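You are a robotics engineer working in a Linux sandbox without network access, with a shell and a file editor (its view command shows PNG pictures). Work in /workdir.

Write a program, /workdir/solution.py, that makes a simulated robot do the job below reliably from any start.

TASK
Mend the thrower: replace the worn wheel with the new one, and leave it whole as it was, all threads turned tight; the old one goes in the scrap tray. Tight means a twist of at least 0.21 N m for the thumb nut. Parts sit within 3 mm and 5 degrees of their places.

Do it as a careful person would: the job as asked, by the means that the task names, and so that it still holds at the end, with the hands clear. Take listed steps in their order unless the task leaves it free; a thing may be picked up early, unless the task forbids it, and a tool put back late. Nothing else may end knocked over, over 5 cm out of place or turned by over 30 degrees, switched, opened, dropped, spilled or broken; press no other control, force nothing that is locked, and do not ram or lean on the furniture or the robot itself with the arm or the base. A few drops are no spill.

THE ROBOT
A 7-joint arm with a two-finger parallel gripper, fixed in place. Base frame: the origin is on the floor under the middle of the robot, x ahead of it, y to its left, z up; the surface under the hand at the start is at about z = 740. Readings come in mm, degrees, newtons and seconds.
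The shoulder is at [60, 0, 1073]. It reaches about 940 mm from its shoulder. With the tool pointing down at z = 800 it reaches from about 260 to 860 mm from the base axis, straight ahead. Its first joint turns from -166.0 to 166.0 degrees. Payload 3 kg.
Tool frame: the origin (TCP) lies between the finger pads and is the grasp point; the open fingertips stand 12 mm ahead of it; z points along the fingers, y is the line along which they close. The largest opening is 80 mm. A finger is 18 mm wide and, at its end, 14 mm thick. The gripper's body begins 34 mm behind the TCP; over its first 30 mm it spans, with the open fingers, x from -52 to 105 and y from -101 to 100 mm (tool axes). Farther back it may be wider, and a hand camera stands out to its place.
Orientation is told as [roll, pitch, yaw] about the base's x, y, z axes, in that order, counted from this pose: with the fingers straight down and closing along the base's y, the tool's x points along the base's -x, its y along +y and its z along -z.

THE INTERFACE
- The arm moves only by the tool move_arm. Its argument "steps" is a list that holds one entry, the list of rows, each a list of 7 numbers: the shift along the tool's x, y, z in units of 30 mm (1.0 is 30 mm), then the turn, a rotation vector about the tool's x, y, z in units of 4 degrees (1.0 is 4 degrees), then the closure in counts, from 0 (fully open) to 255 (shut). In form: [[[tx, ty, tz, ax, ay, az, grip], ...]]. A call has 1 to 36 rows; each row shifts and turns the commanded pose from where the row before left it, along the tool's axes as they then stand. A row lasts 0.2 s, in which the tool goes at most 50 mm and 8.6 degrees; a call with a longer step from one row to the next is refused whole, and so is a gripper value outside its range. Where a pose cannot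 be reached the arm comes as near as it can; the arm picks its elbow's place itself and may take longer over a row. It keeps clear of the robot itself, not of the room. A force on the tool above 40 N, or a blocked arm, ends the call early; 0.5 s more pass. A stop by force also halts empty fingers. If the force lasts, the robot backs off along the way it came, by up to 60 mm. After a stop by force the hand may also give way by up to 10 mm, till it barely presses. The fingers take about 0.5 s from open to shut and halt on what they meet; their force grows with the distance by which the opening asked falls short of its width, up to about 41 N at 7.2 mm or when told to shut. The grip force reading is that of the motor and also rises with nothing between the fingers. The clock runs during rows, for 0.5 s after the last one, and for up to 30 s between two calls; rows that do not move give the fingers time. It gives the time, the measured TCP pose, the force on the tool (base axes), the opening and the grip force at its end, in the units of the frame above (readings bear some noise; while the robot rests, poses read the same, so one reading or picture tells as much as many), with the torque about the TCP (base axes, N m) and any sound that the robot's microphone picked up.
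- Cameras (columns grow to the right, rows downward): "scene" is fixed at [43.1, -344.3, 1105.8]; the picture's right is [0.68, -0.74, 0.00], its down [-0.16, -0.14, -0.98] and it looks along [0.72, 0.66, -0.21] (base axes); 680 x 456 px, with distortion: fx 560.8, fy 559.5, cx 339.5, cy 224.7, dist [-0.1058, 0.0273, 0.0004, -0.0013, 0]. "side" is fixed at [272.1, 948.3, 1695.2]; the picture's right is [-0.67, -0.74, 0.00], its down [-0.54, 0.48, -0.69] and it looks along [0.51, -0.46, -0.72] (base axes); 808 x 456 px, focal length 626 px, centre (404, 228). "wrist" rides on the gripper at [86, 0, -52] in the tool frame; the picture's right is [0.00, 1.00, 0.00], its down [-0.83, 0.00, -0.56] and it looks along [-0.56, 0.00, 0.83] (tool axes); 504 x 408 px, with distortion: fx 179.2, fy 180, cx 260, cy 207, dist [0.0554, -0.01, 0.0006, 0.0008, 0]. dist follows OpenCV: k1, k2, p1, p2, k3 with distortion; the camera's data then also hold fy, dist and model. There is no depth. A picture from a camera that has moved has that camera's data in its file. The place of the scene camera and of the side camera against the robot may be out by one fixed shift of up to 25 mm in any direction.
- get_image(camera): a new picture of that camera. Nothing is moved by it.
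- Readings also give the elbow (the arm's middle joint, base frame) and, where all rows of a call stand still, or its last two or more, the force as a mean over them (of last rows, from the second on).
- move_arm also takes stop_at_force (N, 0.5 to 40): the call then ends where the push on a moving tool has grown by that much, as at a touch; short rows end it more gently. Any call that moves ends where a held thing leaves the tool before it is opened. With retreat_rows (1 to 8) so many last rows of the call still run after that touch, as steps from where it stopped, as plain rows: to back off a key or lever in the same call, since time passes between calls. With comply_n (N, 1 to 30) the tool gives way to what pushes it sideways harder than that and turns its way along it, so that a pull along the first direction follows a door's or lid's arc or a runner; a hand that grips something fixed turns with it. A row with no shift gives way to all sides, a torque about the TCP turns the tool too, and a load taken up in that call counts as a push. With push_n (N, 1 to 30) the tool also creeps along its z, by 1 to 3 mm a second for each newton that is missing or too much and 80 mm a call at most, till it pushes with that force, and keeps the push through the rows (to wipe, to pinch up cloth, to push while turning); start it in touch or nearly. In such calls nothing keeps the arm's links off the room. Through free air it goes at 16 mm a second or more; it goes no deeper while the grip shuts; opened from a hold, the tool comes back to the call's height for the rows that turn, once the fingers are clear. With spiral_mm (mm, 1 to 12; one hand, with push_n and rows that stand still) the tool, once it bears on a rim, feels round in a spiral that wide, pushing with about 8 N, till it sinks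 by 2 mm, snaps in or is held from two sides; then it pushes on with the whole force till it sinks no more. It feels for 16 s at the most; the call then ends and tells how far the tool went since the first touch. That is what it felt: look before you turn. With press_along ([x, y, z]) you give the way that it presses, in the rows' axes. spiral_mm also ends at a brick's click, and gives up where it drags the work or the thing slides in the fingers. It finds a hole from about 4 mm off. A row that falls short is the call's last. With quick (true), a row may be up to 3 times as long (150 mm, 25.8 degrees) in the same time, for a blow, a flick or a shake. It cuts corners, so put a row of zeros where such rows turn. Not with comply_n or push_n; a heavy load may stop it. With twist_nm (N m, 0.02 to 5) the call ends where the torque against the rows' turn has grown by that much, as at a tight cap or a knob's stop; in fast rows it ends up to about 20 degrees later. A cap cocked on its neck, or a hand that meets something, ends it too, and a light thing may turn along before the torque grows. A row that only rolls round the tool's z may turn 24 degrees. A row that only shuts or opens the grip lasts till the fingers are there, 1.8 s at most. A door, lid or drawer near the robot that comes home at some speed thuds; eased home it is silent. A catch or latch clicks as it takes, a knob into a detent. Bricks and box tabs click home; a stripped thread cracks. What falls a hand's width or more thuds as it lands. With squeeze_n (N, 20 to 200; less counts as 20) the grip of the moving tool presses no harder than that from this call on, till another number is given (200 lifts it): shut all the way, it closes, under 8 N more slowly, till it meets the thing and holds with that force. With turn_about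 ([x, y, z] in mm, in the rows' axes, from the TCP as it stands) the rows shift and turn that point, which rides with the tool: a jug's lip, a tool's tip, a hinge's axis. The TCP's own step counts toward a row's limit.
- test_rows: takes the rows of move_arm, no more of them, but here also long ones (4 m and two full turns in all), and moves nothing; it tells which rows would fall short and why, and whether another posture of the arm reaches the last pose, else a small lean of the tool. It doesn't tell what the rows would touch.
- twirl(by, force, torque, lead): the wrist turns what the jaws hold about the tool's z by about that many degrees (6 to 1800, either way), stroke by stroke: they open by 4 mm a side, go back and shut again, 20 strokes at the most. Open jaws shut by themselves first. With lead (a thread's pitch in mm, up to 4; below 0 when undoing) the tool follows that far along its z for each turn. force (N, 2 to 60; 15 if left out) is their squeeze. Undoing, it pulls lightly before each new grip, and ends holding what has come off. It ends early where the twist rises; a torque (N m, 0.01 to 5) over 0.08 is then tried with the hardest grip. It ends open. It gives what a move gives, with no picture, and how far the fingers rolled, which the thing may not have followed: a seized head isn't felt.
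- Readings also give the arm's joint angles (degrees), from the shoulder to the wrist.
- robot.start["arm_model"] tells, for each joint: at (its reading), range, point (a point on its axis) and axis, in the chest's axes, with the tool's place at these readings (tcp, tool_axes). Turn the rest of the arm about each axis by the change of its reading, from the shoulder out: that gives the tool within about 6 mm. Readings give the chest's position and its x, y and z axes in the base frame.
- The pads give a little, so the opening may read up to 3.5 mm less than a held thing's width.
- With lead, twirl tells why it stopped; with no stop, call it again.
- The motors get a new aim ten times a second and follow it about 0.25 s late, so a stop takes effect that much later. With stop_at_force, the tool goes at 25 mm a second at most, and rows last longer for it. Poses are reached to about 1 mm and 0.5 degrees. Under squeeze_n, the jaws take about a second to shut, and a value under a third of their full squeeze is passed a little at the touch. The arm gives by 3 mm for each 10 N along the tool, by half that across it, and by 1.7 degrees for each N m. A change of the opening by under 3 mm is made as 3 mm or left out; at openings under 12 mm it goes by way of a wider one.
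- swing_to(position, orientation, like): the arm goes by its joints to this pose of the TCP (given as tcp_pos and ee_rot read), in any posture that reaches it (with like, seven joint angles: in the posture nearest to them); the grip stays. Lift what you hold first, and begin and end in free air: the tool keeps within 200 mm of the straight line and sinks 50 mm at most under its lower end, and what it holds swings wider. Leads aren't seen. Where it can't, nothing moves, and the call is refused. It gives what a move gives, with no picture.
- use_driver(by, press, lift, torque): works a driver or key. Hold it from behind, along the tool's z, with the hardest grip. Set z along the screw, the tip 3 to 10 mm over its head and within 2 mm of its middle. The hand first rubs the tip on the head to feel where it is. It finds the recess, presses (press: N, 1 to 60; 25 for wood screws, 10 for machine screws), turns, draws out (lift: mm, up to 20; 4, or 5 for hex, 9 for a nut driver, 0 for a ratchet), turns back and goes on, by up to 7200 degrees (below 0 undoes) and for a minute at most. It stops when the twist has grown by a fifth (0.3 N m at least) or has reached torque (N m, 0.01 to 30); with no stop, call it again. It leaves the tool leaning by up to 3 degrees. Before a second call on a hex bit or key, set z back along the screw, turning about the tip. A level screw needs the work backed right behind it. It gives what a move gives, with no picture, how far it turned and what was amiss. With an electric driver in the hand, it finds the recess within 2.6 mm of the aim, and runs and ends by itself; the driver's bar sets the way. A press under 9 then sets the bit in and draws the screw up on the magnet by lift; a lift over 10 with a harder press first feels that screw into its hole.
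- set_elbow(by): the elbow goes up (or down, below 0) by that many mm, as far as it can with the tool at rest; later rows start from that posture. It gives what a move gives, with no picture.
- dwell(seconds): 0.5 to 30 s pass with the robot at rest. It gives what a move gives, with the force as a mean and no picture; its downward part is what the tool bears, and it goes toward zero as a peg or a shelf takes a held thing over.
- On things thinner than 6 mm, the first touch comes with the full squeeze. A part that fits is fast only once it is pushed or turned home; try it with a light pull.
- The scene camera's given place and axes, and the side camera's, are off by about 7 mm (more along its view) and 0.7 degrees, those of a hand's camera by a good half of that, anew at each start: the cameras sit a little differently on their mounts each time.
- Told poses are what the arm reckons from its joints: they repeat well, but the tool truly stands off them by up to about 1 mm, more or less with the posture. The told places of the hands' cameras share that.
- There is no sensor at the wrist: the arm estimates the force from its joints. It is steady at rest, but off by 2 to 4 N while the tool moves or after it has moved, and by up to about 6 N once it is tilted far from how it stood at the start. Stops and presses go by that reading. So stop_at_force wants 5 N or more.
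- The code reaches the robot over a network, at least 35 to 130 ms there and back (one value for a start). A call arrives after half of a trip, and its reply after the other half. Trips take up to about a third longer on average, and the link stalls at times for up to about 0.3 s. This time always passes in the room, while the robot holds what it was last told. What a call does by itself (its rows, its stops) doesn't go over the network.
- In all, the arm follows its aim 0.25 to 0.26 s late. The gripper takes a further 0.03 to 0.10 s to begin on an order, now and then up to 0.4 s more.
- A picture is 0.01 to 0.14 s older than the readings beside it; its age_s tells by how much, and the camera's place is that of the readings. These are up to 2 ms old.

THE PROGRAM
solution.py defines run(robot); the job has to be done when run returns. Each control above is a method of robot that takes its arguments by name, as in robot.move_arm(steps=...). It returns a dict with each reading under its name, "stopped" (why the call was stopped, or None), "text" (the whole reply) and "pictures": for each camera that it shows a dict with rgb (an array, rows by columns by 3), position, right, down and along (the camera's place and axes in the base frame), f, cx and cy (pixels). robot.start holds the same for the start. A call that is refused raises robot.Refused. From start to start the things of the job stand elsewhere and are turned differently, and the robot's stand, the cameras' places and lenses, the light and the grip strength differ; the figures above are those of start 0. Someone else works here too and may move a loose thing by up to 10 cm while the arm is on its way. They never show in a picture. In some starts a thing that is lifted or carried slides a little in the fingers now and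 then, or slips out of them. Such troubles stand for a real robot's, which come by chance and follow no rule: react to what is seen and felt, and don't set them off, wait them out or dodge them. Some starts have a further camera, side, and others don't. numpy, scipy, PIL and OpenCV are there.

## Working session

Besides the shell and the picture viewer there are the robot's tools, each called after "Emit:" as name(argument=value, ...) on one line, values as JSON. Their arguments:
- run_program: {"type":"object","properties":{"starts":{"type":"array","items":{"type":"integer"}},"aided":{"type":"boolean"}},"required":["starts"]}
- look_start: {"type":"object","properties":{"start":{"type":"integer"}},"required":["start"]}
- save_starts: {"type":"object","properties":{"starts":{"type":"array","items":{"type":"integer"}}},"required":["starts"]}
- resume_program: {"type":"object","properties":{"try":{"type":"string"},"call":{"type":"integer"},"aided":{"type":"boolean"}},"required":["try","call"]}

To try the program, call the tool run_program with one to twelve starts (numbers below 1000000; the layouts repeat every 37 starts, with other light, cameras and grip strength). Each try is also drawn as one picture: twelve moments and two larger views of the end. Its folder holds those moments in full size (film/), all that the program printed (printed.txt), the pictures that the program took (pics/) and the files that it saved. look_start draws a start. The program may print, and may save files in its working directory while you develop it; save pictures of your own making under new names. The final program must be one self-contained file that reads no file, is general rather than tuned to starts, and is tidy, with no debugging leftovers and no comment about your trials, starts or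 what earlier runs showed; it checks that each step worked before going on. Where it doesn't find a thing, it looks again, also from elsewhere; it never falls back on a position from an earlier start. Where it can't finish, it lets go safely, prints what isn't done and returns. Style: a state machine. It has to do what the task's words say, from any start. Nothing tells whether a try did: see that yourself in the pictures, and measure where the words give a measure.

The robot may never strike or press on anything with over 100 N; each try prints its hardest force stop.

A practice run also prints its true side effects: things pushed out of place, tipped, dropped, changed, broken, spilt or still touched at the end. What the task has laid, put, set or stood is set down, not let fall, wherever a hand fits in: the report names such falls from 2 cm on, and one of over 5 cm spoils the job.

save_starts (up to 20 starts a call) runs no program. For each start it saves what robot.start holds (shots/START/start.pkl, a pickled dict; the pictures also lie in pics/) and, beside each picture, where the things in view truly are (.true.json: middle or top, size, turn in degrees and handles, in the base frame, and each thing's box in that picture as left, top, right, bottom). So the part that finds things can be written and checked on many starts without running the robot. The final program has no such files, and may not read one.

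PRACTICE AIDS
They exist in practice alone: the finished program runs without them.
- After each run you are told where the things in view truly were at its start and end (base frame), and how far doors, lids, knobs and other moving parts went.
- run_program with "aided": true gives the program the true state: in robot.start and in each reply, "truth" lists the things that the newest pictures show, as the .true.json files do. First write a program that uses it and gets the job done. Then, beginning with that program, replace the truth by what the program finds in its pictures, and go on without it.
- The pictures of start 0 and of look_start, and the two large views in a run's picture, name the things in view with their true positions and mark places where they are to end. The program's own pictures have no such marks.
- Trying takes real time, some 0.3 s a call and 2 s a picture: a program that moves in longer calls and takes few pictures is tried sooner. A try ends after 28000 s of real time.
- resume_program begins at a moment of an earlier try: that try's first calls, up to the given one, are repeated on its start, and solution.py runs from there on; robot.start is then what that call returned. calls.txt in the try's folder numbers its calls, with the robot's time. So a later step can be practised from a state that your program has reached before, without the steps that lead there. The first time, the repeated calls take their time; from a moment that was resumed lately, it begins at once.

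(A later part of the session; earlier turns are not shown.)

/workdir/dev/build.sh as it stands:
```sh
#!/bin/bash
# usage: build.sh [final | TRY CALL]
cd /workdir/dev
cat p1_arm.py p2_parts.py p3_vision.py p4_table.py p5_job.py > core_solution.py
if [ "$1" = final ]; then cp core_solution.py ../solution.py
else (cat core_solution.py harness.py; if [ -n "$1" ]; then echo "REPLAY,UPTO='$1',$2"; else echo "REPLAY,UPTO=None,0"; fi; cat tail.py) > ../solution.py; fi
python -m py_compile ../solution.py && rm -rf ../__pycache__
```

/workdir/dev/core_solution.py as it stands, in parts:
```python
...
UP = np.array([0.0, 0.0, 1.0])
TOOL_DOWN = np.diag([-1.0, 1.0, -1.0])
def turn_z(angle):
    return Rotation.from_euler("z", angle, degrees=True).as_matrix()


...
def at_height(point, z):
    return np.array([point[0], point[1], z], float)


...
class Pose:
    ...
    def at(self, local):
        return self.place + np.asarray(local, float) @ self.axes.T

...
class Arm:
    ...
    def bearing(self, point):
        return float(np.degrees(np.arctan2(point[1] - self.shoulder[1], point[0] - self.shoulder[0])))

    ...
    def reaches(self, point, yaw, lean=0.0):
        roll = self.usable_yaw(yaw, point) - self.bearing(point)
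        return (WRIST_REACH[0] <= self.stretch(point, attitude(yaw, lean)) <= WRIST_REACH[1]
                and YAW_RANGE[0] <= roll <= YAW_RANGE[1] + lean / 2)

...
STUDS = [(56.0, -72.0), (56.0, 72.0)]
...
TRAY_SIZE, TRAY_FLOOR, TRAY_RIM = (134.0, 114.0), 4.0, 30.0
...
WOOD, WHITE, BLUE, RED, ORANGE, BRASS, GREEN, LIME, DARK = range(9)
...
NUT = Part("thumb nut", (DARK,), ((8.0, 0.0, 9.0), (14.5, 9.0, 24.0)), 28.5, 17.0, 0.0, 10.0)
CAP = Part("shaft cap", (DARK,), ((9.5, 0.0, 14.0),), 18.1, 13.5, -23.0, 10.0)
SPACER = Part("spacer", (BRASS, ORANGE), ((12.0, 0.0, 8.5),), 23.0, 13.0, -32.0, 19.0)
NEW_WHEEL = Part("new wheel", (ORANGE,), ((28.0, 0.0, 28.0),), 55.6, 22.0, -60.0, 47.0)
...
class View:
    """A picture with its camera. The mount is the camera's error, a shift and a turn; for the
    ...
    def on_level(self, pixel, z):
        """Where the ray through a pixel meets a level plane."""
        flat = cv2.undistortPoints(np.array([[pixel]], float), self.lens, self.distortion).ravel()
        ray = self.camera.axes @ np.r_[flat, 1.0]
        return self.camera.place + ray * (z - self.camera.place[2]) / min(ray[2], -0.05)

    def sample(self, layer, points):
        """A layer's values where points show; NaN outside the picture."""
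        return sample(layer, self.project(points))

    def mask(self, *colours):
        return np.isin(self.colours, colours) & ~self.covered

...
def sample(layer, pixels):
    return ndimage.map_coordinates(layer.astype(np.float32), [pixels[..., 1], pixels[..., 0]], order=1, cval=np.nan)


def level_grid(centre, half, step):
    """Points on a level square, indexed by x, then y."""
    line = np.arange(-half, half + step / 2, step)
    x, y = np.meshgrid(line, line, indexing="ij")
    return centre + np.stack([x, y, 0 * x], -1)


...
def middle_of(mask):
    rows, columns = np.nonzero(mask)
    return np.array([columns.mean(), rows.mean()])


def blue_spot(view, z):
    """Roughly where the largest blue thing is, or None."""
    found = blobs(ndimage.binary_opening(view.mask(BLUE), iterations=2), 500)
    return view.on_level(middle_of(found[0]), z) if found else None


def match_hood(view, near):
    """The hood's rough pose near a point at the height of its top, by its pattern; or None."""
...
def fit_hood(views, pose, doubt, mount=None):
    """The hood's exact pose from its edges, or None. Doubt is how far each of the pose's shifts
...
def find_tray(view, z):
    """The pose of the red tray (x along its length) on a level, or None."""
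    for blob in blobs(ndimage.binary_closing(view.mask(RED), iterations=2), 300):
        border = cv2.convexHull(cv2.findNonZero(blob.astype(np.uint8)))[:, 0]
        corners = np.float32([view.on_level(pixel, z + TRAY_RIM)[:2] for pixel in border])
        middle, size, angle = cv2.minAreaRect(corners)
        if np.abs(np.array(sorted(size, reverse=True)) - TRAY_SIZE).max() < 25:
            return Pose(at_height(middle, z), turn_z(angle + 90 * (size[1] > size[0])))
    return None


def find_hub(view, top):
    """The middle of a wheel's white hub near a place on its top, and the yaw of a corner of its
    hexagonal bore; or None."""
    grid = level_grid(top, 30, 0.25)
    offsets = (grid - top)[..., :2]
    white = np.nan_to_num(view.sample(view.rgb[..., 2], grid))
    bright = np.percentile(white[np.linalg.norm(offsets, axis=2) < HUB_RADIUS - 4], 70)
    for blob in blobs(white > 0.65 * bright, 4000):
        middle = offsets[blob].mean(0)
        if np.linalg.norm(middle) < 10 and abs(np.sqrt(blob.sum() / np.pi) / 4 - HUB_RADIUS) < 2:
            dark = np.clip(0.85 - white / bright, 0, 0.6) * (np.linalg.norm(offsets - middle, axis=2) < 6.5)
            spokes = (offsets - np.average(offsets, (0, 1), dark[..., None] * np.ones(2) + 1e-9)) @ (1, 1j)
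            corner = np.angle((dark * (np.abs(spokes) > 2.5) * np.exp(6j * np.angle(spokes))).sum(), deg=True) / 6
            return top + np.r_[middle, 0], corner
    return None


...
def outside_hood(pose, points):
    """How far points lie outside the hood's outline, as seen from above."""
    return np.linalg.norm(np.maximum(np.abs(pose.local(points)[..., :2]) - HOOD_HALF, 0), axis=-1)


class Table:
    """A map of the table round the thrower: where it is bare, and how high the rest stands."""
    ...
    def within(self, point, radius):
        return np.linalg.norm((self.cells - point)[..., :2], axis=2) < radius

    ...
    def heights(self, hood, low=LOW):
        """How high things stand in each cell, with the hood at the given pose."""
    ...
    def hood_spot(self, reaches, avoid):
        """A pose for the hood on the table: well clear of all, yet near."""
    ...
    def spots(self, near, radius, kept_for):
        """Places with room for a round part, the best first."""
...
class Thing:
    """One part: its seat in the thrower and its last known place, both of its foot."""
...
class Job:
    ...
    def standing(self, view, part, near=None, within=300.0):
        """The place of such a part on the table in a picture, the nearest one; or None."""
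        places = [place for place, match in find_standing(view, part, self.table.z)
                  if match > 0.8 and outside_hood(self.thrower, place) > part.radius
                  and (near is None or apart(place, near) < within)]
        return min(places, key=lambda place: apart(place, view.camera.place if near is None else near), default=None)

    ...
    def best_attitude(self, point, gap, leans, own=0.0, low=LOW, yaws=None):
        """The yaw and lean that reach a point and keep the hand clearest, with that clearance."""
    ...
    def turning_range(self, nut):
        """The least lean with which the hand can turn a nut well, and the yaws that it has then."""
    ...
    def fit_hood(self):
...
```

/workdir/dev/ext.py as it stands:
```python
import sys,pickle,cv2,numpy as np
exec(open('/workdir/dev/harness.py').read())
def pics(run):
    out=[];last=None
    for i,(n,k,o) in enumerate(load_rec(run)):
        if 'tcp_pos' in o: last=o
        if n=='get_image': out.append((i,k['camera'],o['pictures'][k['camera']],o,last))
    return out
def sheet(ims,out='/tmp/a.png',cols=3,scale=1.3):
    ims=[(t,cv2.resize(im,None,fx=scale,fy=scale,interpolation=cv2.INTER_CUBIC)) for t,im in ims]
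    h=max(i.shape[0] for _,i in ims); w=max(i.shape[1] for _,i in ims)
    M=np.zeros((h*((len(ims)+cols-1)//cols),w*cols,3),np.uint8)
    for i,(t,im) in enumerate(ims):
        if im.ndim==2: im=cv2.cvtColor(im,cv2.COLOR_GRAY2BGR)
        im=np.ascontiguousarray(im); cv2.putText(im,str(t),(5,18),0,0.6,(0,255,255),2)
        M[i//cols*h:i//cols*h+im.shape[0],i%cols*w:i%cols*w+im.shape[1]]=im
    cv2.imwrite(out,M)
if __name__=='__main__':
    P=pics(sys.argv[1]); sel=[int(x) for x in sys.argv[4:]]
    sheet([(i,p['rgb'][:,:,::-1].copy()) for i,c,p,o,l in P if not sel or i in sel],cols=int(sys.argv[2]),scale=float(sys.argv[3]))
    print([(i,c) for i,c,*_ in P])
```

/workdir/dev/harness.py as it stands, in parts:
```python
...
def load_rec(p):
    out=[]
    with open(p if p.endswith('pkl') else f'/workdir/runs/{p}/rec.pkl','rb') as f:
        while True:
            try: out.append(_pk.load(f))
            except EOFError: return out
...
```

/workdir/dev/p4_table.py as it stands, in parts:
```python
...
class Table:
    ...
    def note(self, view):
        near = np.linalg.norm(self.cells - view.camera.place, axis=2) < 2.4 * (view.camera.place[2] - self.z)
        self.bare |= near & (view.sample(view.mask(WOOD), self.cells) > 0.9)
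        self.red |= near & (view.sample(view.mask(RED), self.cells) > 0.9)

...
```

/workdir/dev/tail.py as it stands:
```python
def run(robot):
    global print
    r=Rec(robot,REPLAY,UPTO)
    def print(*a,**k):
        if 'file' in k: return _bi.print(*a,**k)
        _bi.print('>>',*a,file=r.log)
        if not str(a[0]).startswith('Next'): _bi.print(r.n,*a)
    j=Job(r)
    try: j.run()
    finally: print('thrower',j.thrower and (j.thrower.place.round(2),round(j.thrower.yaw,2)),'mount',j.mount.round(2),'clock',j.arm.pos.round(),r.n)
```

```bash
cd /workdir/dev; cat > dv.py <<'E'
import sys,time,glob,json
exec(open('/workdir/dev/core_solution.py').read())
from ext import *
np.set_printoptions(suppress=True,linewidth=200,precision=2)
def tool(o): return Pose(np.array(o['tcp_pos']),Rotation.from_euler("xyz", o["ee_rot"], degrees=True).as_matrix() @ TOOL_DOWN)
PAL=np.array([(60,90,140),(220,220,220),(255,100,0),(0,0,255),(0,140,255),(0,255,255),(0,128,0),(100,255,150),(30,30,30)],np.uint8)
def mapim(T,hood,marks=(),spot=None):
    h=T.heights(hood); im=cv2.applyColorMap(np.clip(h*1.8,0,255).astype(np.uint8),cv2.COLORMAP_JET); im[~T.top]=60
    if spot is not None: im[outside_hood(spot,T.cells)==0]=(255,255,255)
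    for m in marks: im[T.within(m,10)]=(255,0,255)
    return im[::-1,::-1].copy()
E
cat > t4.py <<'E'
exec(open('dv.py').read())
rec=load_rec('014_start0'); PP=pics('014_start0')
class R: start=rec[0][2]
j=Job(R); V=[View(p[2],j.mount,tool(p[4]),p[4]['opening']) for p in PP[:8]]; V=[V[i] for i in (0,3,4,6)]
t=time.time()
m=match_hood(V[0],at_height(blue_spot(V[0],845),855)); m=fit_hood(V[:1],m,(20,20,0,0,0,10)); print(m.place,m.yaw)
m=fit_hood(V,m,(20,20,3,0,0,10),j.mount); print(m.place,m.yaw,j.mount,time.time()-t)
j.thrower=j.hood=m; j.table=Table(m,V); print(time.time()-t)
w=j.standing(V[0],NEW_WHEEL); j.tray=find_tray(V[0],740); print(w,j.tray.place,time.time()-t)
j.hood_spot=j.table.hood_spot(j.reaches_handle,[w,j.tray.place]); print(j.hood_spot.place,j.hood_spot.yaw,time.time()-t)
marks=[]
for part,lean in ((NUT,0),(NUT,30),(CAP,0),(SPACER,0)):
    if part is CAP: j.hood=j.hood_spot
    for n,spot in enumerate(j.table.spots(j.thrower.place, part.radius, j.hood_spot)):
        point = spot + part.grip * UP
        if j.arm.reaches(point + 20 * turn_z(j.arm.bearing(point))[:, 0], j.arm.bearing(point)):
            yaw, _, free = j.best_attitude(point, part.open_gap, (lean,))
            if free >= 12: break
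    print(part.name,n,spot,yaw,free,time.time()-t); j.table.bare &= ~j.table.within(spot, part.radius + 3); marks.append(spot)
for xy in STUDS: print(j.turning_range(Thing(NUT,m.at((*xy,0)),None)))
print(j.best_attitude(w+22*UP,74,(0,),42))
sheet([('',mapim(j.table,m,marks,j.hood_spot)),('',mapim(j.table,j.hood_spot))],cols=2,scale=3)
E
python t4.py
```

```text
[722.51 399.05 855.  ] -0.13828230092303742
[725.39 399.66 854.85] 0.13144936221457837 [ 0.31  3.39  0.78  0.14  0.04 -0.32] 0.3421304225921631
0.40069031715393066Traceback (most recent call last):
  File "/workdir/dev/t4.py", line 9, in <module>
    w=j.standing(V[0],NEW_WHEEL); j.tray=find_tray(V[0],740); print(w,j.tray.place,time.time()-t)
                                                                      ^^^^^^^^^^^^
AttributeError: 'NoneType' object has no attribute 'place'
```

View /tmp/a.png

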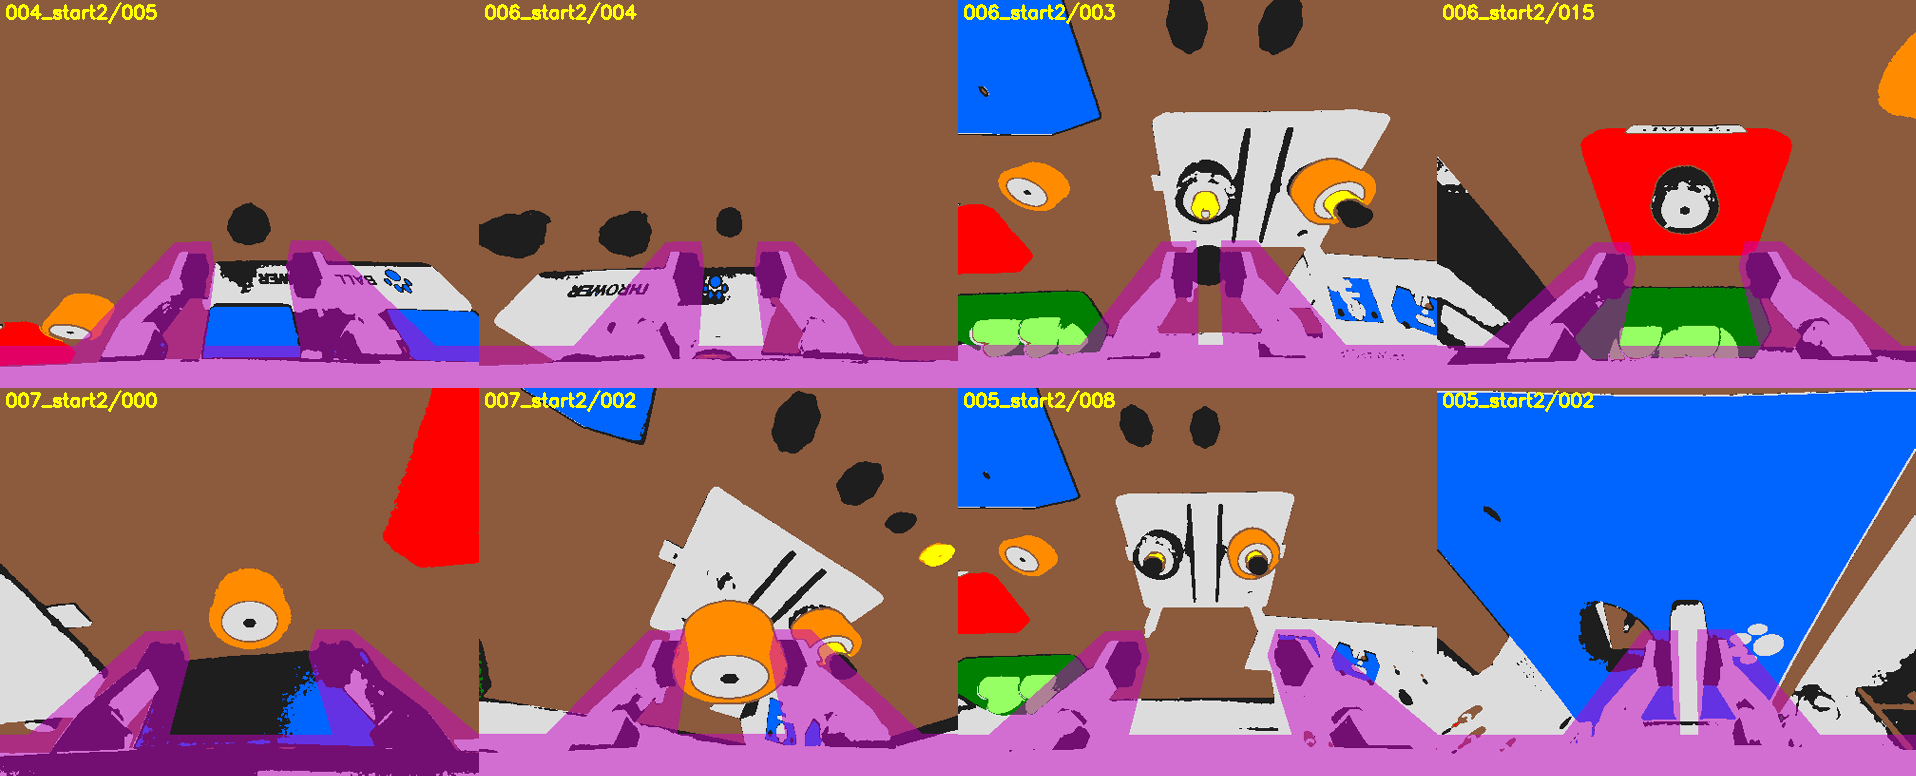

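```bash
cd /workdir/dev; python - <<'E'
s=open('p3_vision.py').read()
a=s.index("        border = cv2.convexHull(cv2.findNonZero"); b=s.index("def find_hub")
s=s[:a]+'''        grid = level_grid(view.on_level(middle_of(blob), z + TRAY_RIM), 130, 2)
        inside = (view.sample(blob, grid) > 0.5) & (view.sample(blob, grid - 0.8 * TRAY_RIM * UP) > 0.5)
        if inside.any():
            middle, size, angle = cv2.minAreaRect(np.float32(grid[inside][:, :2]))
            if np.abs(np.array(sorted(size, reverse=True)) - TRAY_SIZE).max() < 15:
                return Pose(at_height(middle, z), turn_z(angle + 90 * (size[1] > size[0])))
    return None


'''+s[b:]
open('p3_vision.py','w').write(s)
E
./build.sh; python t4.py; sed -i 's/^            if np.abs(np.array(sorted(size/            print(size)\n&/' core_solution.py; python t4.py | head -4; ./build.sh
```

```text
[722.51 399.05 855.  ] -0.13828230092303742
[725.39 399.66 854.85] 0.13144936221457837 [ 0.31  3.39  0.78  0.14  0.04 -0.32] 0.28527045249938965
0.33831143379211426
[749.25 123.52 739.85] [815.52 -18.57 740.  ] 0.34845733642578125
[510.39 379.66 811.85] 0.1314493622145784 0.5760970115661621
thumb nut 1 [655.39 189.66 739.85] 57.66938523513899 19.0 0.6042985916137695
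thumb nut 11 [555.39 569.66 739.85] 158.98932127301515 31.663696335313926 0.6323060989379883
shaft cap 18 [735.39 209.66 739.85] 87.24601548438976 15.500000000000004 0.6644046306610107
spacer 34 [555.39 189.66 739.85] 80.9496416088939 15.0 0.6969661712646484
(0, np.float64(-72.56838963863223), np.float64(220.43161036136777))
(30, np.float64(171.19089589330906), np.float64(244.19089589330906))
(np.float64(-49.84004370201194), 0, 21.022995670720896)
[722.51 399.05 855.  ] -0.13828230092303742
[725.39 399.66 854.85] 0.13144936221457837 [ 0.31  3.39  0.78  0.14  0.04 -0.32] 0.2963590621948242
0.3524463176727295
(138.0, 118.0)
```

View /tmp/a.png

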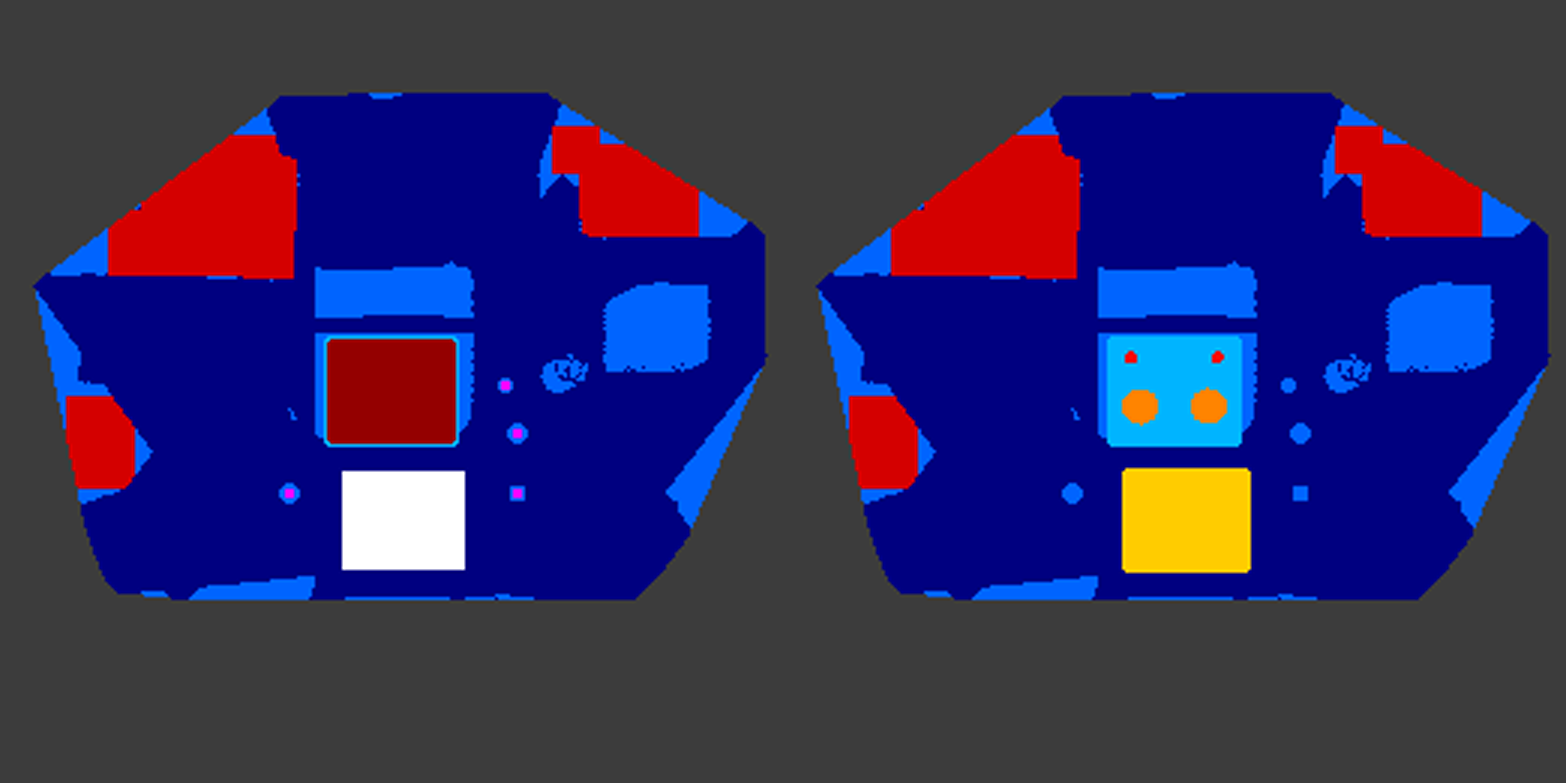

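```bash
cd /workdir/dev; python - <<'E'
s=open('p4_table.py').read()
s=s.replace("(view.sample(view.mask(WOOD), self.cells) > 0.9)","(view.sample(ndimage.binary_erosion(view.mask(WOOD), iterations=2), self.cells) > 0.5)")
open('p4_table.py','w').write(s)
E
./build.sh
```

```text
(no output)
```

Emit:
run_program(starts=[2], aided=true)

```text
start 2: the program ran to its end; ended at 632 s after 289 calls; force stops 0; side effects: none; picture: runs/015_start2/film.png
truly, at the start (base frame, mm): new wheel middle [624.0, 135.0, 754.0], turned 54.0 degrees; blue hood middle [625.0, 400.0, 831.0], turned -90.0 degrees; thumb nut middle [681.0, 472.0, 867.0], turned -90.0 degrees; thumb nut middle [681.0, 328.0, 867.0], turned -90.0 degrees; thrower scrap top [715.0, -20.0, 744.0], turned -90.0 degrees
truly, at the end (base frame, mm): new wheel middle [600.0, 342.0, 809.0], turned 89.0 degrees; blue hood middle [626.0, 399.0, 831.0], turned -90.0 degrees; thumb nut middle [681.0, 472.0, 867.0], turned 91.0 degrees; thumb nut middle [681.0, 328.0, 867.0], turned 100.0 degrees; worn wheel middle [717.0, -21.0, 758.0], turned -90.0 degrees; thrower scrap top [716.0, -20.0, 744.0], turned -90.0 degrees; ball thrower leaflet middle [882.0, 721.0, 873.0], turned -95.0 degrees
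140 That did not work: the hand does not hold the spacer.
144 That did not work: the spacer is out of reach.
244 A thumb nut is tight at 0.41 N m.
283 A thumb nut is tight at 0.30 N m.
289 The thrower is mended.
289 thrower (array([625.46, 399.46, 855.2 ]), 0.11) mount [-1.73  0.45 -2.03  0.52  0.27  0.15] clock [615. 415. 966.] 289
```

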